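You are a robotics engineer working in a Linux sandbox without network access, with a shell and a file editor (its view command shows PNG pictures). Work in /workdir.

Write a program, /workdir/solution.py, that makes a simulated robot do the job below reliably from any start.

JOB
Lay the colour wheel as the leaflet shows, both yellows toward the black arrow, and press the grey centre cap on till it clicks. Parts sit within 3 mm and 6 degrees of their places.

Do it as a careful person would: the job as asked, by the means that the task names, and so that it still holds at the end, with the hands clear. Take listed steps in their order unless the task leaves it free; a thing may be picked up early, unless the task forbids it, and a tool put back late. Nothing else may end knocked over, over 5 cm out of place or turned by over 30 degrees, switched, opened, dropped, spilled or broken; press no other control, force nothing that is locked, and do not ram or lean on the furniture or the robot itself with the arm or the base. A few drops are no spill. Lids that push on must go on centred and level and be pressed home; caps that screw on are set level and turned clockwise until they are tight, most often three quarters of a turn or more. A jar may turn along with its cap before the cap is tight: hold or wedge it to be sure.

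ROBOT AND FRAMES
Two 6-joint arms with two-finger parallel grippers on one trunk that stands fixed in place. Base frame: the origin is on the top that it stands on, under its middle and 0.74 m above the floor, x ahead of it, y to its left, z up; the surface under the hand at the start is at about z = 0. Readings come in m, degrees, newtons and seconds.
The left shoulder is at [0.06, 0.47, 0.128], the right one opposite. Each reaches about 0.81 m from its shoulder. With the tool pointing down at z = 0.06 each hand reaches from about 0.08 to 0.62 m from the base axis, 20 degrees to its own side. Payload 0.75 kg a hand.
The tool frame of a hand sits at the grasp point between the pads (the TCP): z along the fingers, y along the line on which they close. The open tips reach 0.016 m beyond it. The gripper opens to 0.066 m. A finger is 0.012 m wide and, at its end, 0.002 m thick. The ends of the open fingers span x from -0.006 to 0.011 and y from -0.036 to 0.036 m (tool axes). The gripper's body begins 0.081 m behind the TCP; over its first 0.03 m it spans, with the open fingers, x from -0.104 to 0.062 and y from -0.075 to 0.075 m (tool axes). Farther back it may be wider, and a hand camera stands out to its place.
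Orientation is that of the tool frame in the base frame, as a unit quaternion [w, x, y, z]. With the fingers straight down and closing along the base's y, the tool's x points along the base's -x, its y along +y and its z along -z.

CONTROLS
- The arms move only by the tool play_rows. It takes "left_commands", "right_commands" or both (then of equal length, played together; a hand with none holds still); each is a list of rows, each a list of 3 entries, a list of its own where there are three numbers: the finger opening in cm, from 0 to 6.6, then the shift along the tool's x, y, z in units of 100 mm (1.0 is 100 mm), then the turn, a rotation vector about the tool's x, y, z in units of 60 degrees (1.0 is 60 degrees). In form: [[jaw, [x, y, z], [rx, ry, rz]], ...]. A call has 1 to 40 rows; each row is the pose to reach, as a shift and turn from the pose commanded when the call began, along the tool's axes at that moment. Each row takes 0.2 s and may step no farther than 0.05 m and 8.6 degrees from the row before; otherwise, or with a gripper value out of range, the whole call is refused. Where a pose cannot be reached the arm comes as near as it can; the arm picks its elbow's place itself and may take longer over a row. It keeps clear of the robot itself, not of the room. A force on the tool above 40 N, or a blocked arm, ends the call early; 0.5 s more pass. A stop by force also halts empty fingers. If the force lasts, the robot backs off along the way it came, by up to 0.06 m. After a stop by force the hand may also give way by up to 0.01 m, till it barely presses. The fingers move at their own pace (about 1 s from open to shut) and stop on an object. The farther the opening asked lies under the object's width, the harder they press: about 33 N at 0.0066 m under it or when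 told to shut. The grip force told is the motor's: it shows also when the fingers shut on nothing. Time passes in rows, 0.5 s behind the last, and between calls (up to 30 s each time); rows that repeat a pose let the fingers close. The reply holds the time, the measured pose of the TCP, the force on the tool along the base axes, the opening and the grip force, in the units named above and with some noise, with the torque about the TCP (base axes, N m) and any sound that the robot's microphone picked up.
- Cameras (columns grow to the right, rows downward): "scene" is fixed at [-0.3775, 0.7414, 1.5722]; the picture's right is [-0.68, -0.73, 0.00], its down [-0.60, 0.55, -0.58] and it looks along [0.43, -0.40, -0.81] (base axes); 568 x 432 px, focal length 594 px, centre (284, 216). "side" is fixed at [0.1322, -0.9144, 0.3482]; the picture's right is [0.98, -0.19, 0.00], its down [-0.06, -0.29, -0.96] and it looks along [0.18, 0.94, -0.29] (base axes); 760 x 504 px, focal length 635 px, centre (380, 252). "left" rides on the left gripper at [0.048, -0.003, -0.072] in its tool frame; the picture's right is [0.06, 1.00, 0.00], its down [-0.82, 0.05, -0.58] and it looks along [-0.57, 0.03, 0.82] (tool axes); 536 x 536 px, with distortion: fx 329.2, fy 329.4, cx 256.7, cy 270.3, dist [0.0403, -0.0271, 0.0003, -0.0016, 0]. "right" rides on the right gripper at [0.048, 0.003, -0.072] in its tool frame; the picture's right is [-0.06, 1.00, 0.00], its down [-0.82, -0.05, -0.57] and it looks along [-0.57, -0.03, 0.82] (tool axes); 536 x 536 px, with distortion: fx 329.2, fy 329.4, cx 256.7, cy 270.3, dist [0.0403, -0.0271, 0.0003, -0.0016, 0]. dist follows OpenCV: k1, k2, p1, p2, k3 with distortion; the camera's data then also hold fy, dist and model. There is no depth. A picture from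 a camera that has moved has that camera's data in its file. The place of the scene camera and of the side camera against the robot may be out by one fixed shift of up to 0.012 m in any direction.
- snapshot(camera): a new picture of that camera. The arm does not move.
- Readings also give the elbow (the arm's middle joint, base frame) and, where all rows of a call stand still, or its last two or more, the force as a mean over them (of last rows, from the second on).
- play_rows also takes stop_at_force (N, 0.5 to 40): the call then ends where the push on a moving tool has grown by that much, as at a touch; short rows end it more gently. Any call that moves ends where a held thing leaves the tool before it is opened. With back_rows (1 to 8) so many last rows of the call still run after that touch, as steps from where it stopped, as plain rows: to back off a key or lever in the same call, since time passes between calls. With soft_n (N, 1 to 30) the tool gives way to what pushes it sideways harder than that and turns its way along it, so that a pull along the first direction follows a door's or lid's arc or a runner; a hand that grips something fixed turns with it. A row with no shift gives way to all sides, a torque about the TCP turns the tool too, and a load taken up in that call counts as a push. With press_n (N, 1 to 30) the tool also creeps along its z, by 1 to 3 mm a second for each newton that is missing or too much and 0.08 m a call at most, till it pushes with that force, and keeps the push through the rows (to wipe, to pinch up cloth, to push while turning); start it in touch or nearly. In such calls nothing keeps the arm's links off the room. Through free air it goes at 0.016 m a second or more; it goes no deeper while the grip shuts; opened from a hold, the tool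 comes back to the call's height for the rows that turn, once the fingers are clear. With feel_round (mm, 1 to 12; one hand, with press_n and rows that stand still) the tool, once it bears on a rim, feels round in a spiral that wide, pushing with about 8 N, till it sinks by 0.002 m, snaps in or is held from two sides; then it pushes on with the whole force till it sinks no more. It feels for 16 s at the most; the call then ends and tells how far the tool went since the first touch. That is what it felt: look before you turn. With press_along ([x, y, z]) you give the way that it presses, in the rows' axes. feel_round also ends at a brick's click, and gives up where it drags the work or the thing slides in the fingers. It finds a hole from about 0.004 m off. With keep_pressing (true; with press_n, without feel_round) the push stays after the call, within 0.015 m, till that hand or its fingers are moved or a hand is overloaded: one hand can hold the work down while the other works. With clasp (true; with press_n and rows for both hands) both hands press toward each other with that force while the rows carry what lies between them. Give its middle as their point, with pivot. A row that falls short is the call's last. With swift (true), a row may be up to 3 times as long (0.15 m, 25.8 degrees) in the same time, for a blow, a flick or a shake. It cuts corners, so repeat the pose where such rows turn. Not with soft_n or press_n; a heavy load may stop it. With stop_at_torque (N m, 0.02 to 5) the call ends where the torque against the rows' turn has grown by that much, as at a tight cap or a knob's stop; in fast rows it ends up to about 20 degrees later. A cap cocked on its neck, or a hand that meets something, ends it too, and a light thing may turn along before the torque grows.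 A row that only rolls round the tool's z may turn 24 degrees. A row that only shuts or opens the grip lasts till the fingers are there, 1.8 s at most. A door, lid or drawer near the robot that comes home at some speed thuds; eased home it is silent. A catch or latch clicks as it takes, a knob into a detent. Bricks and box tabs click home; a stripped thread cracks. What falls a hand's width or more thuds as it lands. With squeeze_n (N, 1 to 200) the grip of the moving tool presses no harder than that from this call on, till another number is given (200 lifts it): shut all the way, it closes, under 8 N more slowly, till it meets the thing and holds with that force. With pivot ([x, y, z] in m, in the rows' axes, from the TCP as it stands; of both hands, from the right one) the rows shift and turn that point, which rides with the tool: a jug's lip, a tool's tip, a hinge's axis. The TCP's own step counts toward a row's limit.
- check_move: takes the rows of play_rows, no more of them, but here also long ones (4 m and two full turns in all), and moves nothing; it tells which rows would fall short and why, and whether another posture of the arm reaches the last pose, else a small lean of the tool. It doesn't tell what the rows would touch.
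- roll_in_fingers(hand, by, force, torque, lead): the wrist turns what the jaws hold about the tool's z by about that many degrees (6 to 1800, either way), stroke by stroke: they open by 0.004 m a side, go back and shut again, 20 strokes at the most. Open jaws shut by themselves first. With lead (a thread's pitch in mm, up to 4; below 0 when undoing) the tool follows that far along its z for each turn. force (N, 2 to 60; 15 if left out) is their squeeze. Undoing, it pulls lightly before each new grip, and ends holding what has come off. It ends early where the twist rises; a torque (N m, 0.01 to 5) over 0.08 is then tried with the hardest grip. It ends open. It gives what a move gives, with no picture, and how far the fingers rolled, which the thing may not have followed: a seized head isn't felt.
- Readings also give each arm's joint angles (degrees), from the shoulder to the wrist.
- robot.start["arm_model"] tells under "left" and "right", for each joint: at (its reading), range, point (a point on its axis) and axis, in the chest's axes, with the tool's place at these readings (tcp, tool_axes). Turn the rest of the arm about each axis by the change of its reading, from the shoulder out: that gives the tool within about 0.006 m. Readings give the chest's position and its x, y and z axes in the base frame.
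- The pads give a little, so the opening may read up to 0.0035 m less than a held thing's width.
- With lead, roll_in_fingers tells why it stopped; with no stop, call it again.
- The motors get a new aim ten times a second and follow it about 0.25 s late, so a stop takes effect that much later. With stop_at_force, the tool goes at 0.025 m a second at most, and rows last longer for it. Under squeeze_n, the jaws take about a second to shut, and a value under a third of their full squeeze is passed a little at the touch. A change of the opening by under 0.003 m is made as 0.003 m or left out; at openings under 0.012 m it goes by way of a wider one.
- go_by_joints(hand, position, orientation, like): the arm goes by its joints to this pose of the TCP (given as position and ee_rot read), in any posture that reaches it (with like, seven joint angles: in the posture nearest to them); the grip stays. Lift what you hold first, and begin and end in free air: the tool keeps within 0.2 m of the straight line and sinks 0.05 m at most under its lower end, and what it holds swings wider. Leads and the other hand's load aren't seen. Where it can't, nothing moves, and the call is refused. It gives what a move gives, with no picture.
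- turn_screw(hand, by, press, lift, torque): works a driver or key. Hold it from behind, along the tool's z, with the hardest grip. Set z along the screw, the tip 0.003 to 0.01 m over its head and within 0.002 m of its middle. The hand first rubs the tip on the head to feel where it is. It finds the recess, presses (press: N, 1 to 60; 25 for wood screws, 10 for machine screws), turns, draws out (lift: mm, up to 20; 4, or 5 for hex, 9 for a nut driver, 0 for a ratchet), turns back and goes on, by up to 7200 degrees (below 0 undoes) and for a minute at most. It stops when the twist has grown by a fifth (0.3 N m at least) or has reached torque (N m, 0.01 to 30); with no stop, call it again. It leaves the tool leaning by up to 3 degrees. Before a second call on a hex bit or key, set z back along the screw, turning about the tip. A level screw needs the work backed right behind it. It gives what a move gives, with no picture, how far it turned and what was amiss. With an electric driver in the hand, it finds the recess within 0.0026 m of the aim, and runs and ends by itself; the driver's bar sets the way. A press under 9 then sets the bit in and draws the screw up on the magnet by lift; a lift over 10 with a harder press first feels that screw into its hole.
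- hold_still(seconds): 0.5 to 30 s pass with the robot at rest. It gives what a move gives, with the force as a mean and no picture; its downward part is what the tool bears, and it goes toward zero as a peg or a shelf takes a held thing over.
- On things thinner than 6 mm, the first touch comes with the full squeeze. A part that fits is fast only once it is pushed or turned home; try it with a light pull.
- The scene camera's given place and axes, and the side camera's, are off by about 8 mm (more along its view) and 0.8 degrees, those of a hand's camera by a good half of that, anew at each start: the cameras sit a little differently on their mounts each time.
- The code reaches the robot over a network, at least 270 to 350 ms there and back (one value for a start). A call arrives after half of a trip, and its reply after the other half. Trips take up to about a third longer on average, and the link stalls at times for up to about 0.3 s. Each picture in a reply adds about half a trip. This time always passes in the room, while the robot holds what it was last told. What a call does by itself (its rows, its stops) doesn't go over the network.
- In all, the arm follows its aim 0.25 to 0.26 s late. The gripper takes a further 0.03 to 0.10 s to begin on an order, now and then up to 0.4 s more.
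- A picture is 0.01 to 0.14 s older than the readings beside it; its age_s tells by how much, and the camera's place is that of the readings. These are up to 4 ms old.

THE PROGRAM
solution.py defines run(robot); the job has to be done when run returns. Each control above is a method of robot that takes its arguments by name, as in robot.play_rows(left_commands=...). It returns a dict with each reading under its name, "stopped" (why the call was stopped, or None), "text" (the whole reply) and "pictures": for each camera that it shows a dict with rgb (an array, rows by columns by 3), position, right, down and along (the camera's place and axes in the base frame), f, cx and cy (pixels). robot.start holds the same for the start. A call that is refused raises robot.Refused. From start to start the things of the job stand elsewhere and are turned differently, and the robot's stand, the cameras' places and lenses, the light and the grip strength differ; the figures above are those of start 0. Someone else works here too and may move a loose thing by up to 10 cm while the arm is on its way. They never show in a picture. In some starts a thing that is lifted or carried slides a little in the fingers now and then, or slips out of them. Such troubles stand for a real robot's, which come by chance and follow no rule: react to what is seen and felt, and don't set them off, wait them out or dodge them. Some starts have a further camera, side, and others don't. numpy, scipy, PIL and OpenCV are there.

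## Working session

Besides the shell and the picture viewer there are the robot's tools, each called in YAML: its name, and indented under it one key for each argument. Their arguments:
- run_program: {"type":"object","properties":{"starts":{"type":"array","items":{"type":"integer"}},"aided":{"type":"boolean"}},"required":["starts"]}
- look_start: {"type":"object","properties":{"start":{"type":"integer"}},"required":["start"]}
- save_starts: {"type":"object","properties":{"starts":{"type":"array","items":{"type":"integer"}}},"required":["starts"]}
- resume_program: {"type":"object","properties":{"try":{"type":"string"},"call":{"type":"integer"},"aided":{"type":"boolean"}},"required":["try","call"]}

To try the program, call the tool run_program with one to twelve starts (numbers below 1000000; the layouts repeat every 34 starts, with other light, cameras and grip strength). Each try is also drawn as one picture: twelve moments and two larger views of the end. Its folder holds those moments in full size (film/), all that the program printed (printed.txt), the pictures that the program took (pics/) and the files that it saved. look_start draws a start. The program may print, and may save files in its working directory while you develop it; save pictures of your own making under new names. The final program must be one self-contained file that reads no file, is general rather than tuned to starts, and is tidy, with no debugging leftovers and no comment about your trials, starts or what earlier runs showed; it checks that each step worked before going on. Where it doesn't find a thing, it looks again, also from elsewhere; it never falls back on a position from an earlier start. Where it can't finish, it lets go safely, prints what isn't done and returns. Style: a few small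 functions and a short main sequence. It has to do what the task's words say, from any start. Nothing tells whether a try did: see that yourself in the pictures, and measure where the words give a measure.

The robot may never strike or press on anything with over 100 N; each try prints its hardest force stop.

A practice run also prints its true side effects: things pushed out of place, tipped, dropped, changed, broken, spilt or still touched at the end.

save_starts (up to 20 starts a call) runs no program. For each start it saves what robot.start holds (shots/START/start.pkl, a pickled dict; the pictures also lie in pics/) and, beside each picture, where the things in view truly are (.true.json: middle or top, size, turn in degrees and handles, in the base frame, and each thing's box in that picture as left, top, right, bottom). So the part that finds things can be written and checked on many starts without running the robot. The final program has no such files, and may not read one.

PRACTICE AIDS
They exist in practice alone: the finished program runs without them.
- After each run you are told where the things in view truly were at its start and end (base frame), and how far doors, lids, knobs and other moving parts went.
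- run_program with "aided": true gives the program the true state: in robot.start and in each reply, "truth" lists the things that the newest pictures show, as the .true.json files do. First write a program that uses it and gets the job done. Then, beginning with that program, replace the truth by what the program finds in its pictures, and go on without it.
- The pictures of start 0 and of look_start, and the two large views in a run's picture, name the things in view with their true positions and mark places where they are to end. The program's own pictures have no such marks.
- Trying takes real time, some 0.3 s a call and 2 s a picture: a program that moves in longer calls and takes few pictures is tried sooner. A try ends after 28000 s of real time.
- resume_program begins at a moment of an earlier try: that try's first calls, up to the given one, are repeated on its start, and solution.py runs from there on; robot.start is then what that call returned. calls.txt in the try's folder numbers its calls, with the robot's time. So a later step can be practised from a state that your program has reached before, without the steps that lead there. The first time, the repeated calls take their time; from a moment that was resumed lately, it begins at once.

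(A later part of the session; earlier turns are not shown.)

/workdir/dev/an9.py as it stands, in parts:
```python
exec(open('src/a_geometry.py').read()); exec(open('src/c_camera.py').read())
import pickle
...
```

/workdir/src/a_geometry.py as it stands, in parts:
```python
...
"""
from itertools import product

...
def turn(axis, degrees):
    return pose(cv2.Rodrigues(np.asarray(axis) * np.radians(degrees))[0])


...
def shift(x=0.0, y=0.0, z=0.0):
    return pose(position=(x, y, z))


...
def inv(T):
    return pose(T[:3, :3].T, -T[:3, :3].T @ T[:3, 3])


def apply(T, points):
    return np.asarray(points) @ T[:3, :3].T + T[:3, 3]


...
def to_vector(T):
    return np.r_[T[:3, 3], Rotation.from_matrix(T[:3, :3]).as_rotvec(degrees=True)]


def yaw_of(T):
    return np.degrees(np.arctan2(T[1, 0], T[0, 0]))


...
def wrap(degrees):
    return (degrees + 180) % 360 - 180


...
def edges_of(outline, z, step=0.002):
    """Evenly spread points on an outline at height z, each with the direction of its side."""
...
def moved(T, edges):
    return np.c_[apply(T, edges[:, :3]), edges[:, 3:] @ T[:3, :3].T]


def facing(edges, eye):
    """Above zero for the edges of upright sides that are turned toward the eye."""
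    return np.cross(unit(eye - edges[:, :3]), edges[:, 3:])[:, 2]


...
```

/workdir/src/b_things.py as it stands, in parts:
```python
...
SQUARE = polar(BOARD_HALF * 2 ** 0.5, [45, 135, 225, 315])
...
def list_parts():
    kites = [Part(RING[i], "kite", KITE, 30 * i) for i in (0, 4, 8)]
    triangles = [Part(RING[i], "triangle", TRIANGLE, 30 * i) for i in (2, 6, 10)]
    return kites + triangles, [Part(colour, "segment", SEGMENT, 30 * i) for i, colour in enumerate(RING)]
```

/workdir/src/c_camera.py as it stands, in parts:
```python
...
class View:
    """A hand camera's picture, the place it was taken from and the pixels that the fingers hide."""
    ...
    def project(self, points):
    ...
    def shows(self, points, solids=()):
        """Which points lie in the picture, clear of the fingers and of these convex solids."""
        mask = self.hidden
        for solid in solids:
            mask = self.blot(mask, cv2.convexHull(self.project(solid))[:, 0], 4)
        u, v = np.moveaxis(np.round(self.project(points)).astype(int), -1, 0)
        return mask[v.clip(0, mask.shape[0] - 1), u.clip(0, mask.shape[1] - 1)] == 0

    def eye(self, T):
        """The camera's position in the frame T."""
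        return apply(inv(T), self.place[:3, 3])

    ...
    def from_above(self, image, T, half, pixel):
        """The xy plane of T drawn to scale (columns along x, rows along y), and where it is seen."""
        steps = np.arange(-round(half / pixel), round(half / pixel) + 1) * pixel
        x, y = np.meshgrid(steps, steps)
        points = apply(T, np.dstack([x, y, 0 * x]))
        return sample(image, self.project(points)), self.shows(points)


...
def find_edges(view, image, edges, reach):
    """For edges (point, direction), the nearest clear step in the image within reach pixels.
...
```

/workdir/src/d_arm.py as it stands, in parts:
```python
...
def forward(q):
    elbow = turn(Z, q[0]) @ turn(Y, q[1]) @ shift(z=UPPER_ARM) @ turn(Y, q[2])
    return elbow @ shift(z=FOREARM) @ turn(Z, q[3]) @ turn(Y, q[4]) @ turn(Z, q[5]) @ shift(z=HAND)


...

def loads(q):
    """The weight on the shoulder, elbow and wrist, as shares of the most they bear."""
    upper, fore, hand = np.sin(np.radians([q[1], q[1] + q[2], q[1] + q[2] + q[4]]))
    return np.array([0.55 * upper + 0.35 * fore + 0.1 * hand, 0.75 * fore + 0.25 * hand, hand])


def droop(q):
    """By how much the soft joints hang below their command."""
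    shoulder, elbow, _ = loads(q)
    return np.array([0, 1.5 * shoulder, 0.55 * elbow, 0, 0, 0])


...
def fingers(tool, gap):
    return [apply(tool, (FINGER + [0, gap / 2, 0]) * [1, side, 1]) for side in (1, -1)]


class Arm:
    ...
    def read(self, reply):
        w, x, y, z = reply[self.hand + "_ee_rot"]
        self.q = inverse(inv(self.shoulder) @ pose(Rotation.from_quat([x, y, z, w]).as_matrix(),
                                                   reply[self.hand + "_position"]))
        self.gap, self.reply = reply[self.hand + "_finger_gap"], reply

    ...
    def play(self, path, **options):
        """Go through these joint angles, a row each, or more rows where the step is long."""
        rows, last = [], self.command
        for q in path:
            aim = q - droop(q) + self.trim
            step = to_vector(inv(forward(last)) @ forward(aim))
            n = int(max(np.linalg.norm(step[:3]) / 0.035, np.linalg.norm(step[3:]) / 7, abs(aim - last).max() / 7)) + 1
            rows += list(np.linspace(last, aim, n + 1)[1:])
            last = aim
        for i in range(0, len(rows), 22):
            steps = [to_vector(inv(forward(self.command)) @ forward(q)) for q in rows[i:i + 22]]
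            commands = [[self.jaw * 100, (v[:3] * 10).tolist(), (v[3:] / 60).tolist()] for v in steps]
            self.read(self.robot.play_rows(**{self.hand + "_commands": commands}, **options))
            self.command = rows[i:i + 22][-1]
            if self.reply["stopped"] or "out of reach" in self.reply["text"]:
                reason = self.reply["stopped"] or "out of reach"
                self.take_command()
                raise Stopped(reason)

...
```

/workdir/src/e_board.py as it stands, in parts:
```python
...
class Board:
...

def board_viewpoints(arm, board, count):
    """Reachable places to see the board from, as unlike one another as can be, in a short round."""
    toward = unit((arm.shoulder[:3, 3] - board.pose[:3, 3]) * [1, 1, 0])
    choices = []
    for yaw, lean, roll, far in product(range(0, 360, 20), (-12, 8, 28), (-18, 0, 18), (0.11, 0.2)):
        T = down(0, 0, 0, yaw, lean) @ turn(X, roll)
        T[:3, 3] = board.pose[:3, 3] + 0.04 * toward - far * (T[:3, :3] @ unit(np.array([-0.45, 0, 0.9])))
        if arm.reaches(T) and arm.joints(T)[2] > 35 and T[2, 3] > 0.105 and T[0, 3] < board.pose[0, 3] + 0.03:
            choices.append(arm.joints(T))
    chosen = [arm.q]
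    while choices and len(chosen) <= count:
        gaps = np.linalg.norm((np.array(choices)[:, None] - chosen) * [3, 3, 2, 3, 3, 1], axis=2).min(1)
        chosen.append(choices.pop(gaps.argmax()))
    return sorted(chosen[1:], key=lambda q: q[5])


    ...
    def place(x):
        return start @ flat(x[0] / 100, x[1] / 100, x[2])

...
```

run_program:
  starts: [32,24,12,20,7,31,19,8]
  aided: true

```text
start 32: the program ran to its end; ended at 256 s after 119 calls; force stops 0; side effects: none; picture: runs/012_start32/film.png
truly, at the start (base frame, m): colour wheel board middle [0.395, 0.041, 0.019], turned -90.0 degrees; yellow kite middle [0.362, 0.356, 0.014], turned -96.0 degrees; red kite middle [0.431, 0.485, 0.014], turned -26.0 degrees; blue kite middle [0.401, 0.267, 0.014], turned 107.0 degrees; orange triangle middle [0.577, -0.141, 0.014], turned 86.0 degrees; violet triangle middle [0.381, -0.199, 0.014], turned -115.0 degrees; green triangle middle [0.459, -0.33, 0.014], turned 4.0 degrees; yellow segment middle [0.576, -0.249, 0.014], turned 148.0 degrees; amber segment middle [0.109, 0.33, 0.014], turned 162.0 degrees; orange segment middle [0.26, -0.223, 0.014], turned 13.0 degrees; scarlet segment middle [0.192, 0.431, 0.014], turned 141.0 degrees; red segment middle [0.277, 0.37, 0.014], turned -58.0 degrees; magenta segment middle [0.244, -0.291, 0.014], turned 175.0 degrees; violet segment middle [0.501, 0.262, 0.014], turned 38.0 degrees; indigo segment middle [0.128, -0.228, 0.014], turned -65.0 degrees; blue segment middle [0.504, 0.367, 0.014], turned 93.0 degrees
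truly, at the end (base frame, m): colour wheel board middle [0.395, 0.041, 0.019], turned -90.0 degrees; yellow kite middle [0.362, 0.356, 0.014], turned -96.0 degrees; red kite middle [0.431, 0.485, 0.014], turned -26.0 degrees; blue kite middle [0.401, 0.267, 0.014], turned 107.0 degrees; orange triangle middle [0.577, -0.141, 0.014], turned 86.0 degrees; violet triangle middle [0.381, -0.199, 0.014], turned -115.0 degrees; green triangle middle [0.459, -0.33, 0.014], turned 4.0 degrees; yellow segment middle [0.576, -0.249, 0.014], turned 148.0 degrees; amber segment middle [0.109, 0.33, 0.014], turned 162.0 degrees; orange segment middle [0.26, -0.223, 0.014], turned 13.0 degrees; scarlet segment middle [0.192, 0.431, 0.014], turned 141.0 degrees; red segment middle [0.277, 0.37, 0.014], turned -58.0 degrees; magenta segment middle [0.244, -0.291, 0.014], turned 175.0 degrees; violet segment middle [0.501, 0.262, 0.014], turned 38.0 degrees; indigo segment middle [0.128, -0.228, 0.014], turned -65.0 degrees; blue segment middle [0.504, 0.367, 0.014], turned 93.0 degrees

start 24: the program ran to its end; ended at 241 s after 119 calls; force stops 0; side effects: none; picture: runs/012_start24/film.png
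truly, at the start (base frame, m): colour wheel board middle [0.402, -0.05, 0.019], turned -86.0 degrees; yellow kite middle [0.335, 0.258, 0.014], turned -177.0 degrees; red kite middle [0.64, 0.309, 0.014], turned -85.0 degrees; blue kite middle [0.35, 0.165, 0.014], turned 95.0 degrees; orange triangle middle [0.489, -0.243, 0.014], turned 0.0 degrees; violet triangle middle [0.593, -0.335, 0.014], turned 172.0 degrees; green triangle middle [0.464, -0.478, 0.014], turned -105.0 degrees; yellow segment middle [0.329, -0.256, 0.014], turned -78.0 degrees; amber segment middle [0.527, 0.304, 0.014], turned -35.0 degrees; orange segment middle [0.344, -0.43, 0.014], turned 5.0 degrees; scarlet segment middle [0.215, 0.258, 0.014], turned 7.0 degrees; red segment middle [0.552, 0.189, 0.014], turned 162.0 degrees; magenta segment middle [0.248, -0.291, 0.014], turned -65.0 degrees; violet segment middle [0.429, 0.288, 0.014], turned -114.0 degrees; indigo segment middle [0.078, -0.091, 0.014], turned 127.0 degrees; blue segment middle [0.129, 0.143, 0.014], turned -59.0 degrees
truly, at the end (base frame, m): colour wheel board middle [0.402, -0.05, 0.019], turned -86.0 degrees; yellow kite middle [0.335, 0.258, 0.014], turned -177.0 degrees; red kite middle [0.64, 0.309, 0.014], turned -85.0 degrees; blue kite middle [0.35, 0.165, 0.014], turned 95.0 degrees; orange triangle middle [0.489, -0.243, 0.014], turned 0.0 degrees; violet triangle middle [0.593, -0.335, 0.014], turned 172.0 degrees; green triangle middle [0.464, -0.478, 0.014], turned -105.0 degrees; yellow segment middle [0.329, -0.256, 0.014], turned -78.0 degrees; amber segment middle [0.527, 0.304, 0.014], turned -35.0 degrees; orange segment middle [0.344, -0.43, 0.014], turned 5.0 degrees; scarlet segment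 middle [0.215, 0.258, 0.014], turned 7.0 degrees; red segment middle [0.552, 0.189, 0.014], turned 162.0 degrees; magenta segment middle [0.248, -0.291, 0.014], turned -65.0 degrees; violet segment middle [0.429, 0.288, 0.014], turned -114.0 degrees; indigo segment middle [0.078, -0.091, 0.014], turned 127.0 degrees; blue segment middle [0.129, 0.143, 0.014], turned -59.0 degrees

start 12: the program ran to its end; ended at 247 s after 119 calls; force stops 0; side effects: none; picture: runs/012_start12/film.png
truly, at the start (base frame, m): colour wheel board middle [0.412, 0.117, 0.019], turned -88.0 degrees; yellow kite middle [0.486, 0.375, 0.014], turned -69.0 degrees; red kite middle [0.529, 0.504, 0.014], turned -136.0 degrees; blue kite middle [0.3, 0.382, 0.014], turned 95.0 degrees; orange triangle middle [0.561, -0.194, 0.014], turned 21.0 degrees; violet triangle middle [0.389, -0.12, 0.014], turned -109.0 degrees; green triangle middle [0.361, -0.307, 0.014], turned -86.0 degrees; yellow segment middle [0.195, 0.051, 0.014], turned -175.0 degrees; amber segment middle [0.217, 0.156, 0.014], turned 103.0 degrees; orange segment middle [0.586, -0.298, 0.014], turned 11.0 degrees; scarlet segment middle [0.266, 0.31, 0.014], turned 9.0 degrees; red segment middle [0.144, 0.249, 0.014], turned 51.0 degrees; magenta segment middle [0.269, -0.221, 0.014], turned -167.0 degrees; violet segment middle [0.347, 0.455, 0.014], turned -12.0 degrees; indigo segment middle [0.075, -0.058, 0.014], turned 173.0 degrees; blue segment middle [0.526, 0.59, 0.014], turned 166.0 degrees
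truly, at the end (base frame, m): colour wheel board middle [0.412, 0.117, 0.019], turned -88.0 degrees; yellow kite middle [0.486, 0.375, 0.014], turned -69.0 degrees; red kite middle [0.529, 0.504, 0.014], turned -136.0 degrees; blue kite middle [0.3, 0.382, 0.014], turned 95.0 degrees; orange triangle middle [0.561, -0.194, 0.014], turned 21.0 degrees; violet triangle middle [0.389, -0.12, 0.014], turned -109.0 degrees; green triangle middle [0.361, -0.307, 0.014], turned -86.0 degrees; yellow segment middle [0.195, 0.051, 0.014], turned -175.0 degrees; amber segment middle [0.217, 0.156, 0.014], turned 103.0 degrees; orange segment middle [0.586, -0.298, 0.014], turned 11.0 degrees; scarlet segment middle [0.266, 0.31, 0.014], turned 9.0 degrees; red segment middle [0.144, 0.249, 0.014], turned 51.0 degrees; magenta segment middle [0.269, -0.221, 0.014], turned -167.0 degrees; violet segment middle [0.347, 0.455, 0.014], turned -12.0 degrees; indigo segment middle [0.075, -0.058, 0.014], turned 173.0 degrees; blue segment middle [0.526, 0.59, 0.014], turned 166.0 degrees

start 20: the program ran to its end; ended at 258 s after 119 calls; force stops 0; side effects: none; picture: runs/012_start20/film.png
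truly, at the start (base frame, m): colour wheel board middle [0.346, -0.012, 0.019], turned -92.0 degrees; yellow kite middle [0.374, 0.316, 0.014], turned -81.0 degrees; red kite middle [0.573, 0.337, 0.014], turned -68.0 degrees; blue kite middle [0.395, 0.196, 0.014], turned 23.0 degrees; orange triangle middle [0.525, -0.254, 0.014], turned 152.0 degrees; violet triangle middle [0.313, -0.236, 0.014], turned 8.0 degrees; green triangle middle [0.321, -0.376, 0.014], turned -122.0 degrees; yellow segment middle [0.123, -0.136, 0.014], turned 31.0 degrees; amber segment middle [0.27, 0.265, 0.014], turned 41.0 degrees; orange segment middle [0.087, -0.208, 0.014], turned -177.0 degrees; scarlet segment middle [0.034, 0.146, 0.014], turned 27.0 degrees; red segment middle [0.23, 0.413, 0.014], turned 151.0 degrees; magenta segment middle [0.28, -0.521, 0.014], turned -65.0 degrees; violet segment middle [0.019, 0.274, 0.014], turned 25.0 degrees; indigo segment middle [0.421, -0.278, 0.014], turned -168.0 degrees; blue segment middle [0.123, -0.012, 0.014], turned -123.0 degrees
truly, at the end (base frame, m): colour wheel board middle [0.346, -0.012, 0.019], turned -92.0 degrees; yellow kite middle [0.374, 0.316, 0.014], turned -81.0 degrees; red kite middle [0.573, 0.337, 0.014], turned -68.0 degrees; blue kite middle [0.395, 0.196, 0.014], turned 23.0 degrees; orange triangle middle [0.525, -0.254, 0.014], turned 152.0 degrees; violet triangle middle [0.313, -0.236, 0.014], turned 8.0 degrees; green triangle middle [0.321, -0.376, 0.014], turned -122.0 degrees; yellow segment middle [0.123, -0.136, 0.014], turned 31.0 degrees; amber segment middle [0.27, 0.265, 0.014], turned 41.0 degrees; orange segment middle [0.087, -0.208, 0.014], turned -177.0 degrees; scarlet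 segment middle [0.034, 0.146, 0.014], turned 27.0 degrees; red segment middle [0.23, 0.413, 0.014], turned 151.0 degrees; magenta segment middle [0.28, -0.521, 0.014], turned -65.0 degrees; violet segment middle [0.019, 0.274, 0.014], turned 25.0 degrees; indigo segment middle [0.421, -0.278, 0.014], turned -168.0 degrees; blue segment middle [0.123, -0.012, 0.014], turned -123.0 degrees

start 7: the program ran to its end; ended at 255 s after 119 calls; force stops 0; side effects: none; picture: runs/012_start7/film.png
truly, at the start (base frame, m): colour wheel board middle [0.43, -0.077, 0.019], turned -90.0 degrees; yellow kite middle [0.431, 0.419, 0.014], turned 114.0 degrees; red kite middle [0.496, 0.281, 0.014], turned 30.0 degrees; blue kite middle [0.445, 0.143, 0.014], turned -150.0 degrees; orange triangle middle [0.531, -0.327, 0.014], turned -113.0 degrees; violet triangle middle [0.14, -0.144, 0.014], turned -167.0 degrees; green triangle middle [0.367, -0.381, 0.014], turned 21.0 degrees; yellow segment middle [0.186, -0.222, 0.014], turned -136.0 degrees; amber segment middle [0.251, 0.353, 0.014], turned 5.0 degrees; orange segment middle [0.215, -0.426, 0.014], turned -81.0 degrees; scarlet segment middle [0.284, 0.167, 0.014], turned -10.0 degrees; red segment middle [0.195, 0.102, 0.014], turned 15.0 degrees; magenta segment middle [0.2, -0.025, 0.014], turned 143.0 degrees; violet segment middle [0.08, 0.101, 0.014], turned -92.0 degrees; indigo segment middle [0.442, -0.472, 0.014], turned 82.0 degrees; blue segment middle [0.35, 0.446, 0.014], turned -98.0 degrees
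truly, at the end (base frame, m): colour wheel board middle [0.43, -0.077, 0.019], turned -90.0 degrees; yellow kite middle [0.431, 0.419, 0.014], turned 114.0 degrees; red kite middle [0.496, 0.281, 0.014], turned 30.0 degrees; blue kite middle [0.445, 0.143, 0.014], turned -150.0 degrees; orange triangle middle [0.531, -0.327, 0.014], turned -113.0 degrees; violet triangle middle [0.14, -0.144, 0.014], turned -167.0 degrees; green triangle middle [0.367, -0.381, 0.014], turned 21.0 degrees; yellow segment middle [0.186, -0.222, 0.014], turned -136.0 degrees; amber segment middle [0.251, 0.353, 0.014], turned 5.0 degrees; orange segment middle [0.215, -0.426, 0.014], turned -81.0 degrees; scarlet segment middle [0.284, 0.167, 0.014], turned -10.0 degrees; red segment middle [0.195, 0.102, 0.014], turned 15.0 degrees; magenta segment middle [0.2, -0.025, 0.014], turned 143.0 degrees; violet segment middle [0.08, 0.101, 0.014], turned -92.0 degrees; indigo segment middle [0.442, -0.472, 0.014], turned 82.0 degrees; blue segment middle [0.35, 0.446, 0.014], turned -98.0 degrees

start 31: the program ran to its end; ended at 244 s after 119 calls; force stops 0; side effects: none; picture: runs/012_start31/film.png
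truly, at the start (base frame, m): colour wheel board middle [0.39, -0.1, 0.019], turned -90.0 degrees; yellow kite middle [0.118, 0.08, 0.014], turned 138.0 degrees; red kite middle [0.352, 0.196, 0.014], turned -51.0 degrees; blue kite middle [0.467, 0.136, 0.014], turned -76.0 degrees; orange triangle middle [0.562, -0.354, 0.014], turned -104.0 degrees; violet triangle middle [0.268, -0.591, 0.014], turned -164.0 degrees; green triangle middle [0.574, -0.466, 0.014], turned 175.0 degrees; yellow segment middle [0.171, -0.068, 0.014], turned 24.0 degrees; amber segment middle [0.299, 0.343, 0.014], turned -99.0 degrees; orange segment middle [0.172, -0.337, 0.014], turned -71.0 degrees; scarlet segment middle [0.48, 0.399, 0.014], turned -37.0 degrees; red segment middle [0.21, 0.018, 0.014], turned 129.0 degrees; magenta segment middle [0.254, -0.361, 0.014], turned -40.0 degrees; violet segment middle [0.519, 0.23, 0.014], turned 156.0 degrees; indigo segment middle [0.423, -0.491, 0.014], turned -98.0 degrees; blue segment middle [0.29, 0.084, 0.014], turned -18.0 degrees
truly, at the end (base frame, m): colour wheel board middle [0.39, -0.1, 0.019], turned -90.0 degrees; yellow kite middle [0.118, 0.08, 0.014], turned 138.0 degrees; red kite middle [0.352, 0.196, 0.014], turned -51.0 degrees; blue kite middle [0.467, 0.136, 0.014], turned -76.0 degrees; orange triangle middle [0.562, -0.354, 0.014], turned -104.0 degrees; violet triangle middle [0.268, -0.591, 0.014], turned -164.0 degrees; green triangle middle [0.574, -0.466, 0.014], turned 175.0 degrees; yellow segment middle [0.171, -0.068, 0.014], turned 24.0 degrees; amber segment middle [0.299, 0.343, 0.014], turned -99.0 degrees; orange segment middle [0.172, -0.337, 0.014], turned -71.0 degrees; scarlet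 segment middle [0.48, 0.399, 0.014], turned -37.0 degrees; red segment middle [0.21, 0.018, 0.014], turned 129.0 degrees; magenta segment middle [0.254, -0.361, 0.014], turned -40.0 degrees; violet segment middle [0.519, 0.23, 0.014], turned 156.0 degrees; indigo segment middle [0.423, -0.491, 0.014], turned -98.0 degrees; blue segment middle [0.29, 0.084, 0.014], turned -18.0 degrees

start 19: the program ran to its end; ended at 247 s after 119 calls; force stops 0; side effects: none; picture: runs/012_start19/film.png
truly, at the start (base frame, m): colour wheel board middle [0.408, -0.02, 0.019], turned -105.0 degrees; yellow kite middle [0.339, 0.46, 0.014], turned 81.0 degrees; red kite middle [0.304, 0.21, 0.014], turned 15.0 degrees; blue kite middle [0.42, 0.212, 0.014], turned -80.0 degrees; orange triangle middle [0.414, -0.302, 0.014], turned 125.0 degrees; violet triangle middle [0.145, -0.027, 0.014], turned 86.0 degrees; green triangle middle [0.391, -0.47, 0.014], turned -172.0 degrees; yellow segment middle [0.587, -0.289, 0.014], turned -78.0 degrees; amber segment middle [0.217, 0.26, 0.014], turned 177.0 degrees; orange segment middle [0.252, -0.44, 0.014], turned 127.0 degrees; scarlet segment middle [0.471, 0.373, 0.014], turned -126.0 degrees; red segment middle [0.379, 0.312, 0.014], turned 47.0 degrees; magenta segment middle [0.321, -0.339, 0.014], turned 128.0 degrees; violet segment middle [0.183, 0.111, 0.014], turned 143.0 degrees; indigo segment middle [0.119, -0.168, 0.014], turned -53.0 degrees; blue segment middle [0.516, 0.191, 0.014], turned 26.0 degrees
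truly, at the end (base frame, m): colour wheel board middle [0.408, -0.02, 0.019], turned -105.0 degrees; yellow kite middle [0.339, 0.46, 0.014], turned 81.0 degrees; red kite middle [0.304, 0.21, 0.014], turned 15.0 degrees; blue kite middle [0.42, 0.212, 0.014], turned -80.0 degrees; orange triangle middle [0.414, -0.302, 0.014], turned 125.0 degrees; violet triangle middle [0.145, -0.027, 0.014], turned 86.0 degrees; green triangle middle [0.391, -0.47, 0.014], turned -172.0 degrees; yellow segment middle [0.587, -0.289, 0.014], turned -78.0 degrees; amber segment middle [0.217, 0.26, 0.014], turned 177.0 degrees; orange segment middle [0.252, -0.44, 0.014], turned 127.0 degrees; scarlet segment middle [0.471, 0.373, 0.014], turned -126.0 degrees; red segment middle [0.379, 0.312, 0.014], turned 47.0 degrees; magenta segment middle [0.321, -0.339, 0.014], turned 128.0 degrees; violet segment middle [0.183, 0.111, 0.014], turned 143.0 degrees; indigo segment middle [0.119, -0.168, 0.014], turned -53.0 degrees; blue segment middle [0.516, 0.191, 0.014], turned 26.0 degrees

start 8: the program crashed; ended at 215 s after 100 calls; force stops 0; side effects: none; picture: runs/012_start8/film.png
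truly, at the start (base frame, m): colour wheel board middle [0.441, -0.091, 0.019], turned -179.0 degrees; yellow kite middle [0.098, 0.339, 0.014], turned -35.0 degrees; red kite middle [0.482, 0.188, 0.014], turned -74.0 degrees; blue kite middle [0.287, 0.296, 0.014], turned 153.0 degrees; orange triangle middle [0.458, -0.299, 0.014], turned -9.0 degrees; violet triangle middle [0.315, -0.37, 0.014], turned -157.0 degrees; green triangle middle [0.27, -0.59, 0.014], turned 76.0 degrees; yellow segment middle [0.245, -0.287, 0.014], turned 80.0 degrees; amber segment middle [0.35, 0.144, 0.014], turned -88.0 degrees; orange segment middle [0.345, -0.464, 0.014], turned -106.0 degrees; scarlet segment middle [0.4, 0.346, 0.014], turned -3.0 degrees; red segment middle [0.157, -0.107, 0.014], turned -142.0 degrees; magenta segment middle [0.125, -0.224, 0.014], turned -27.0 degrees; violet segment middle [0.268, 0.179, 0.014], turned -41.0 degrees; indigo segment middle [0.581, -0.354, 0.014], turned -96.0 degrees; blue segment middle [0.417, 0.098, 0.014], turned 169.0 degrees
truly, at the end (base frame, m): colour wheel board middle [0.441, -0.091, 0.019], turned -179.0 degrees; yellow kite middle [0.098, 0.339, 0.014], turned -35.0 degrees; red kite middle [0.482, 0.188, 0.014], turned -74.0 degrees; blue kite middle [0.287, 0.296, 0.014], turned 153.0 degrees; orange triangle middle [0.458, -0.299, 0.014], turned -9.0 degrees; violet triangle middle [0.315, -0.37, 0.014], turned -157.0 degrees; green triangle middle [0.27, -0.59, 0.014], turned 76.0 degrees; yellow segment middle [0.245, -0.287, 0.014], turned 80.0 degrees; amber segment middle [0.35, 0.144, 0.014], turned -88.0 degrees; orange segment middle [0.345, -0.464, 0.014], turned -106.0 degrees; scarlet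 segment middle [0.4, 0.346, 0.014], turned -3.0 degrees; red segment middle [0.157, -0.107, 0.014], turned -142.0 degrees; magenta segment middle [0.125, -0.224, 0.014], turned -27.0 degrees; violet segment middle [0.268, 0.179, 0.014], turned -41.0 degrees; indigo segment middle [0.581, -0.354, 0.014], turned -96.0 degrees; blue segment middle [0.417, 0.098, 0.014], turned 169.0 degrees
Traceback (most recent call last):
  File "solution.py", line 613, in run
    a.swing(a.around(h,r,z,l)); out[a.hand].append(a.look().n)
    ~~~~~~~^^^^^^^^^^^^^^^^^^^
  File "solution.py", line 435, in swing
    self.play([self.joints(T)] * 3)
    ~~~~~~~~~^^^^^^^^^^^^^^^^^^^^^^
  File "solution.py", line 406, in play
    self.read(self.robot.play_rows(**{self.hand + "_commands": commands}, **options))
              ~~~~~~~~~~~~~~~~~~~~^^^^^^^^^^^^^^^^^^^^^^^^^^^^^^^^^^^^^^^^^^^^^^^^^^
Refused: row 1 steps farther than a row can; nothing moved
```

```bash
cd /workdir; for d in runs/012*; do echo $d; grep -v search $d/log.txt | cut -c1-190; grep search $d/log.txt | awk '{printf "%s ", $(NF-1)}'; echo; done
```

```text
runs/012_start12
left 12 [ 0.    0.31  0.11 -2.    0.72  3.57 -0.03 -0.04 -0.02] [-0.    0.   -3.91] [-0.2  -0.28  0.  ] [-0.64  0.89 -3.95] [ 0.26 -0.07  0.19] [405.02 110.9   18.     0.     0.    31.14]
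rms [0.2  0.13 0.1  0.05 0.05 0.03]
right 12 [-1.04  0.21 -0.15  0.99  1.51  0.53  0.05  0.06  0.09] [-10.11  -3.21  -3.11] [ 0.2  -0.03 -0.  ] [ -0.5   -4.83 -14.16] [-0.29 -0.53 -0.2 ] [405.35 111.    18.     0.     0.    31
rms [0.2  0.25 0.19 0.03 0.04 0.04]
BOARD [405.35 111.  ] -88.82362323534706 [{'name': 'colour wheel board', 'centre': [0.412, 0.117, 0.019], 'size': [0.27, 0.27, 0.038], 'yaw': -88.0, 'tilt': 0, 'foot_top_z': [0.0, 0.038]}]
0.83 0.91 0.92 0.92 0.90 0.88 0.88 0.89 0.87 0.86 0.91 0.89 0.90 0.90 0.87 0.91 0.85 0.85 0.86 0.87 0.85 0.85 0.84 0.92 0.92 
runs/012_start19
left 12 [ 0.    0.35 -0.65  1.45 -2.31 -0.34 -0.06  0.1  -0.04] [-0.    0.   -4.67] [0.05 0.06 0.  ] [ 7.71 -5.06  3.15] [-0.04  0.19  0.05] [422.12 -16.21  18.     0.     0.    15.24]
rms [0.1  0.14 0.13 0.03 0.04 0.02]
right 12 [ 0.86  0.    0.09 -1.26  0.27  0.94  0.05  0.33 -0.03] [18.17  1.25 -3.38] [-0.01 -0.13  0.  ] [ 0.46 -0.91 -4.52] [-0.02 -0.29 -0.16] [421.41 -16.27  18.     0.     0.    15.18]
rms [0.22 0.18 0.21 0.03 0.03 0.02]
BOARD [421.41 -16.27] -104.8164012220423 [{'name': 'colour wheel board', 'centre': [0.408, -0.02, 0.019], 'size': [0.27, 0.27, 0.038], 'yaw': -105.0, 'tilt': 0, 'foot_top_z': [0.0, 0.038]}]
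0.87 0.86 0.88 0.91 0.88 0.88 0.88 0.87 0.89 0.87 0.91 0.87 0.87 0.92 0.90 0.91 0.89 0.87 0.87 0.88 0.90 0.90 0.89 0.88 0.89 
runs/012_start20
left 12 [ 0.    1.06 -0.39 -1.35  2.46  1.18 -0.34  0.25  0.08] [-0.    0.   -2.58] [-0.08 -0.48  0.  ] [-0.02  2.37 -2.26] [-0.09 -0.21 -0.32] [337.32 -17.43  18.     0.     0.    28.23]
rms [0.23 0.13 0.26 0.05 0.06 0.03]
right 12 [-0.8   0.03  0.29  1.86 -3.67 -3.47  0.04  0.01 -0.08] [-20.35  -6.33  -4.22] [ 0.05 -0.09 -0.  ] [-0.82 -3.24  4.22] [ 0.41 -0.32 -0.05] [338.06 -17.18  18.     0.     0.    28.28
rms [0.15 0.17 0.18 0.04 0.04 0.04]
BOARD [338.06 -17.18] -91.72012700007083 [{'name': 'colour wheel board', 'centre': [0.346, -0.012, 0.019], 'size': [0.27, 0.27, 0.038], 'yaw': -92.0, 'tilt': 0, 'foot_top_z': [0.0, 0.038]}]
0.85 0.88 0.88 0.91 0.88 0.87 0.88 0.87 0.87 0.90 0.90 0.90 0.88 0.88 0.90 0.92 0.89 0.87 0.89 0.86 0.87 0.92 0.85 0.90 0.92 
runs/012_start24
left 12 [ 0.    0.06  0.13 -2.78 -0.4   2.52 -0.18 -0.3   0.03] [-0.    0.   -3.44] [-0.13  0.15  0.  ] [2.51 3.57 2.41] [-0.17  0.21  0.03] [395.58 -58.56  18.     0.     0.    33.18]
rms [0.16 0.17 0.17 0.04 0.05 0.02]
right 12 [-1.59  0.09  0.51  2.9   1.66  2.2   0.08 -0.27  0.06] [-6.31 -8.02 -4.59] [ 0.32 -0.34 -0.  ] [ 5.11  1.81 -8.73] [-0.67  0.01  0.37] [395.83 -58.25  18.     0.     0.    33.19]
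rms [0.28 0.16 0.18 0.08 0.05 0.03]
BOARD [395.83 -58.25] -86.81128587469718 [{'name': 'colour wheel board', 'centre': [0.402, -0.05, 0.019], 'size': [0.27, 0.27, 0.038], 'yaw': -86.0, 'tilt': 0, 'foot_top_z': [0.0, 0.038]}]
0.85 0.88 0.88 0.85 0.83 0.85 0.89 0.86 0.89 0.88 0.89 0.90 0.85 0.89 0.92 0.86 0.86 0.89 0.85 0.85 0.88 0.88 0.90 0.90 0.90 
runs/012_start31
left 12 [-0.    0.92 -0.43  0.36 -2.06  1.69  0.02  0.11  0.02] [-0.    0.   -3.05] [-0.15 -0.55 -0.  ] [ 1.79 -4.94  3.25] [ 0.25 -0.23 -0.29] [400.34 -99.51  18.     0.     0.    30.18]
rms [0.15 0.2  0.13 0.03 0.03 0.04]
right 12 [ 0.14 -0.24  0.08  0.14  0.15  1.25  0.08  0.28 -0.05] [13.24 -0.52 -3.79] [0.08 0.12 0.  ] [ 2.59 -1.35  3.58] [-0.66  0.09  0.8 ] [399.85 -99.51  18.     0.     0.    30.15]
rms [0.13 0.14 0.13 0.04 0.03 0.03]
BOARD [399.85 -99.51] -89.85229736968034 [{'name': 'colour wheel board', 'centre': [0.39, -0.1, 0.019], 'size': [0.27, 0.27, 0.038], 'yaw': -90.0, 'tilt': 0, 'foot_top_z': [0.0, 0.038]}]
0.83 0.90 0.92 0.86 0.87 0.86 0.86 0.87 0.86 0.84 0.85 0.89 0.93 0.92 0.90 0.87 0.88 0.90 0.86 0.86 0.87 0.89 0.89 0.92 0.91 
runs/012_start32
left 12 [ 0.    0.54  0.4   0.35  0.6  -2.93 -0.07 -0.12  0.11] [-0.    0.   -2.27] [ 0.   -0.48  0.  ] [ 3.96  2.14 -0.24] [-0.    0.15 -0.19] [391.88  40.18  18.     0.     0.    30.05]
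rms [0.2  0.16 0.19 0.05 0.03 0.03]
right 12 [ 1.1   0.14 -0.03 -2.8  -2.65  3.93  0.21  0.17  0.01] [-10.64  -0.78  -3.56] [-0.02 -0.15  0.  ] [ 0.19 -0.96 -5.81] [-0.25 -0.27  0.06] [392.3   40.2   18.     0.     0.    30.08
rms [0.33 0.21 0.21 0.04 0.05 0.02]
BOARD [392.3  40.2] -89.92407738811042 [{'name': 'colour wheel board', 'centre': [0.395, 0.041, 0.019], 'size': [0.27, 0.27, 0.038], 'yaw': -90.0, 'tilt': 0, 'foot_top_z': [0.0, 0.038]}]
0.88 0.90 0.87 0.90 0.86 0.90 0.88 0.87 0.89 0.87 0.91 0.86 0.94 0.87 0.87 0.90 0.88 0.88 0.87 0.87 0.90 0.88 0.90 0.88 0.91 
runs/012_start7
left 12 [ 0.   -0.4  -0.29 -2.64 -4.18 -1.47 -0.24 -0.29 -0.08] [-0.    0.   -2.74] [0.26 0.93 0.  ] [-2.78  2.43  3.15] [-0.23  0.15 -0.12] [439.9  -87.95  18.     0.     0.    29.02]
rms [0.16 0.13 0.13 0.03 0.05 0.05]
right 12 [-0.88 -0.42  0.33  0.23  1.77 -1.55 -0.02  0.17 -0.01] [12.03 -7.14 -3.36] [-0.03  0.28 -0.  ] [-4.29  0.56  9.5 ] [0.28 0.34 0.79] [439.44 -87.67  18.     0.     0.    28.97]
rms [0.2  0.2  0.2  0.07 0.04 0.03]
BOARD [439.44 -87.67] -91.0272294772399 [{'name': 'colour wheel board', 'centre': [0.43, -0.077, 0.019], 'size': [0.27, 0.27, 0.038], 'yaw': -90.0, 'tilt': 0, 'foot_top_z': [0.0, 0.038]}]
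0.87 0.89 0.87 0.83 0.86 0.86 0.86 0.86 0.88 0.90 0.89 0.90 0.85 0.88 0.85 0.89 0.88 0.89 0.86 0.87 0.90 0.90 0.90 0.88 0.90 
runs/012_start8
left 12 [-0.   -0.05 -0.61 -1.47 -0.85  5.5  -0.12  0.33 -0.13] [-0.    0.   -2.68] [-0.16  0.45 -0.  ] [ 1.84 -1.28  0.11] [-0.33 -0.54 -0.02] [440.83 -96.3   18.     0.     0.    60.36]
rms [0.15 0.17 0.23 0.04 0.03 0.02]
right 12 [-0.15  0.03  0.06 -0.8   0.61  2.2  -0.08 -0.18  0.02] [-1.47 -1.08 -3.75] [-0.01  0.15 -0.  ] [ -1.7    3.22 -10.3 ] [-0.63  0.02 -0.01] [440.9  -96.29  18.     0.     0.    60.37
rms [0.23 0.12 0.26 0.05 0.05 0.02]
0.86 0.91 0.90 0.87 0.87 0.86 0.88 0.88 0.86 0.85 0.87 0.90 0.92 0.92 0.91 0.86 0.88 0.87 0.87 0.88 0.87 0.87 0.92 0.91 0.89 
```

```bash
cd /workdir; python - <<'E'
s=open('src/d_arm.py').read()
a=s.index("        rows, last = [], self.command"); b=s.index("        for i in range(0, len(rows), 22):")
s=s[:a]+'''        aims = [self.command] + [q - droop(q) + self.trim for q in path]
        rows = [q for a, b in zip(aims, aims[1:]) for q in short_steps(a, b)]
'''+s[b:]
s=s.replace('''def loads(q):''','''def short_steps(a, b):
    """Joint angles on the way from a to b, each near enough to the last for one row."""
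    for n in count(int(abs(b - a).max() / 8) + 1):
        way = np.linspace(a, b, n + 1)
        steps = np.array([to_vector(inv(forward(p)) @ forward(q)) for p, q in zip(way, way[1:])])
        if np.linalg.norm(steps[:, :3], axis=1).max() < 0.04 and np.linalg.norm(steps[:, 3:], axis=1).max() < 8:
            return way[1:]


def loads(q):''')
open('src/d_arm.py','w').write(s)
s=open('src/a_geometry.py').read().replace('import product','import count, product'); open('src/a_geometry.py','w').write(s)
s=open('src/e_board.py').read().replace('board_viewpoints(arm, board, count)','board_viewpoints(arm, board, number)').replace('len(chosen) <= count','len(chosen) <= number'); open('src/e_board.py','w').write(s)
E
cat > dev/lib.py <<'E'
import glob,pickle,sys,time
for f in sorted(glob.glob('/workdir/src/[a-y]_*.py')): exec(compile(open(f).read(),f,'exec'))
np.set_printoptions(precision=2,suppress=True,linewidth=200)
def mm(T): return np.r_[T[:3,3]*1000,to_vector(T)[3:]].round(2)
def load(run,n):
    d=pickle.load(open(f'{run}/v{n:04d}.pkl','rb')); v=View(d['pic'],d['place'],fingers(d['tool'],d['gap'])); v.n=n; v.tool=d['tool']; v.hand=d['hand']; v.gap=d['gap']; return v
def draw(v,items,zoom=2,crop=None,at=None):
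    im=cv2.resize(v.lens['rgb'][...,::-1],None,fx=zoom,fy=zoom,interpolation=cv2.INTER_CUBIC); U=[]
    for pts,col in items:
        u=(v.project(pts)+.5)*zoom-.5; U.append(u)
        for a in u: cv2.circle(im,(int(round(a[0])),int(round(a[1]))),1,col,-1)
    if crop:
        c=(np.vstack(U[:1]).mean(0) if at is None else np.array(at)*zoom).astype(int).clip(crop,len(im)-crop); im=im[c[1]-crop:c[1]+crop,c[0]-crop:c[0]+crop]
    return np.ascontiguousarray(im)
def sheet(ims,n,name='a'):
    ims=list(ims)
    while len(ims)%n: ims.append(0*ims[0])
    cv2.imwrite(f'/workdir/v/{name}.jpg',np.vstack([np.hstack(ims[i:i+n]) for i in range(0,len(ims),n)]),[1,88])
E
cat > dev/an10.py <<'E'
exec(open('/workdir/dev/lib.py').read())
# board thickness, pocket depth, pocket inset, pin, from calibration views
R=[]
for run in sorted(glob.glob('/workdir/runs/012_*')):
    try: S=pickle.load(open(run+'/survey.pkl','rb'))
    except: continue
    inner,ring=list_parts(); b=Board(inner+ring); acc={'side':[],'floor':[],'sq':[],'kite':[],'tri':[],'seg':[]}
    for q,seen,n in S['S']:
        v=load(run,n); T=v.place@seen
        k=min((0,120,240),key=lambda k:abs(wrap(yaw_of(T)+k-yaw_of(S['board'])))); T=T@turn(Z,k); eye=v.eye(T)
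        def meas(e,d,reach,img):
            e=e[v.shows(apply(T,e[:,:3]))]
            if not len(e): return []
            st,nn,ok=find_edges(v,img,moved(T,e),reach); u=v.project(apply(T,e[:,:3]))
            dd=d if d is not None else np.cross(Z,e[:,3:])
            sc=((v.project(apply(T,e[:,:3]+dd*1e-3))-u)*nn).sum(1)
            ok&=abs(sc)>.9
            return list((((st-u)*nn).sum(1)/sc)[ok])
        e=edges_of(SQUARE,-.02,.004); acc['side']+=meas(e[facing(e,eye)>.3],-Z,9,v.rgb[...,0].copy())
        acc['sq']+=meas(edges_of(SQUARE[::-1],0,.004),None,3,v.pale)
        for p in b.parts:
            e=moved(p.seat,edges_of(p.shape.pocket,0)); acc['floor']+=meas(e[facing(e,eye)<-.5],-Z,2,v.rgb)
            e=moved(p.seat,p.shape.rim); acc[p.name.split()[1][:3].replace('kit','kite')]+=meas(e[facing(e,eye)>0],None,2,v.pale)
    print(run[-7:],{k:np.percentile(a,[25,50,75]).round(2).tolist() for k,a in acc.items()})
run='/workdir/runs/012_start7'; S=pickle.load(open(run+'/survey.pkl','rb')); ims=[]
for run in('/workdir/runs/012_start7','/workdir/runs/012_start32'):
    S=pickle.load(open(run+'/survey.pkl','rb')); tot=0; cnt=0; best=None
    for n in S['out']['left']+S['out']['right']:
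        v=load(run,n); im,seen=v.from_above(v.rgb,shift(.3,0,0),.75,.002)
        st=np.arange(-375,376)*.002; x,y=np.meshgrid(st+.3,st); w=seen/np.linalg.norm(np.dstack([x,y,0*x])-v.place[:3,3],axis=2)
        if best is None: best=w*0; out=im*0
        out[w>best]=im[w>best]; best=np.maximum(w,best)
    ims.append(out[::-1,100:650,::-1].astype(np.uint8))
sheet(ims,2)
E
python dev/an10.py
```

```text
Traceback (most recent call last):
  File "/workdir/dev/an10.py", line 24, in <module>
    print(run[-7:],{k:np.percentile(a,[25,50,75]).round(2).tolist() for k,a in acc.items()})
                      ~~~~~~~~~~~~~^^^^^^^^^^^^^^
IndexError: index -1 is out of bounds for axis 0 with size 0
```

View /workdir/v/a.jpg

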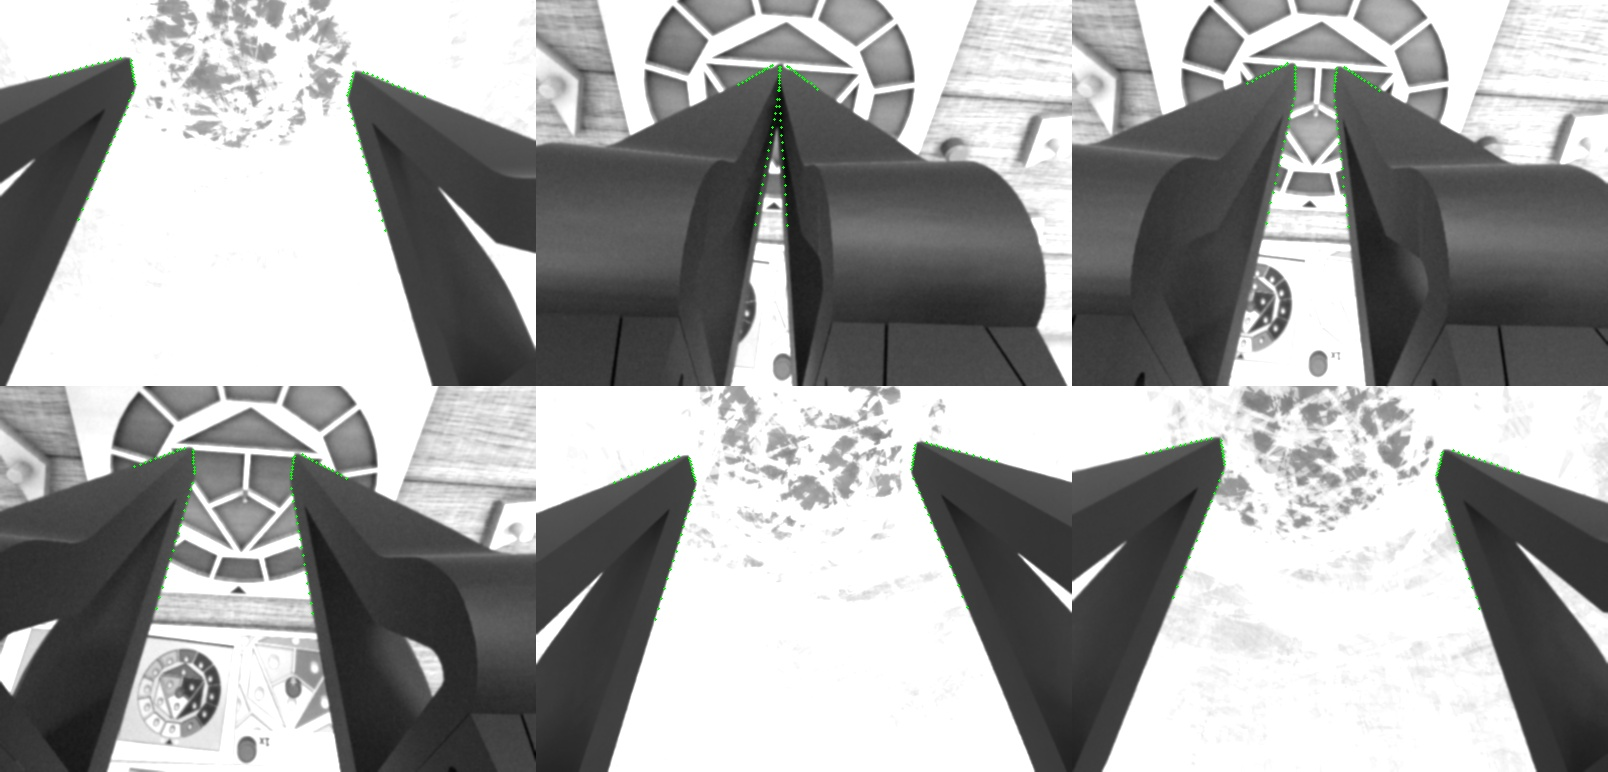

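```bash
cd /workdir; sed -i 's/for k,a in acc.items()})/for k,a in acc.items() if len(a)})/; s/ok&=abs(sc)>.9/ok\&=abs(sc)>.35/' dev/an10.py; python dev/an10.py 2>&1 | tail
```

```text
start12 {'side': [0.19, 0.6, 2.39], 'floor': [0.46, 0.75, 1.06], 'sq': [0.48, 0.62, 0.85], 'kite': [0.0, 0.07, 0.2], 'tri': [-0.01, 0.06, 0.19], 'seg': [-0.06, 0.02, 0.16]}
start19 {'side': [-0.07, 0.1, 0.45], 'floor': [0.37, 0.63, 0.82], 'sq': [0.23, 0.32, 0.46], 'kite': [-0.09, -0.04, 0.01], 'tri': [-0.16, -0.07, -0.0], 'seg': [-0.25, -0.12, -0.04]}
start20 {'side': [0.03, 0.32, 1.67], 'floor': [0.45, 0.68, 0.86], 'sq': [0.26, 0.36, 0.47], 'kite': [-0.09, -0.04, 0.01], 'tri': [-0.13, -0.06, 0.0], 'seg': [-0.22, -0.11, -0.04]}
start24 {'side': [0.18, 3.1, 6.95], 'floor': [0.5, 0.76, 0.91], 'sq': [0.32, 0.41, 0.55], 'kite': [-0.05, -0.0, 0.04], 'tri': [-0.08, -0.02, 0.04], 'seg': [-0.15, -0.07, -0.01]}
start31 {'side': [0.02, 0.24, 0.66], 'floor': [0.41, 0.68, 0.91], 'sq': [0.4, 0.55, 0.76], 'kite': [-0.03, 0.04, 0.15], 'tri': [-0.06, 0.03, 0.14], 'seg': [-0.1, -0.01, 0.11]}
start32 {'side': [-0.14, 0.09, 0.54], 'floor': [0.43, 0.67, 0.83], 'sq': [0.3, 0.45, 0.61], 'kite': [-0.06, -0.01, 0.06], 'tri': [-0.09, -0.01, 0.05], 'seg': [-0.17, -0.07, 0.01]}
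_start7 {'side': [0.02, 0.69, 4.61], 'floor': [0.48, 0.72, 0.87], 'sq': [0.2, 0.29, 0.41], 'kite': [-0.1, -0.05, -0.01], 'tri': [-0.16, -0.07, -0.01], 'seg': [-0.25, -0.13, -0.05]}
```

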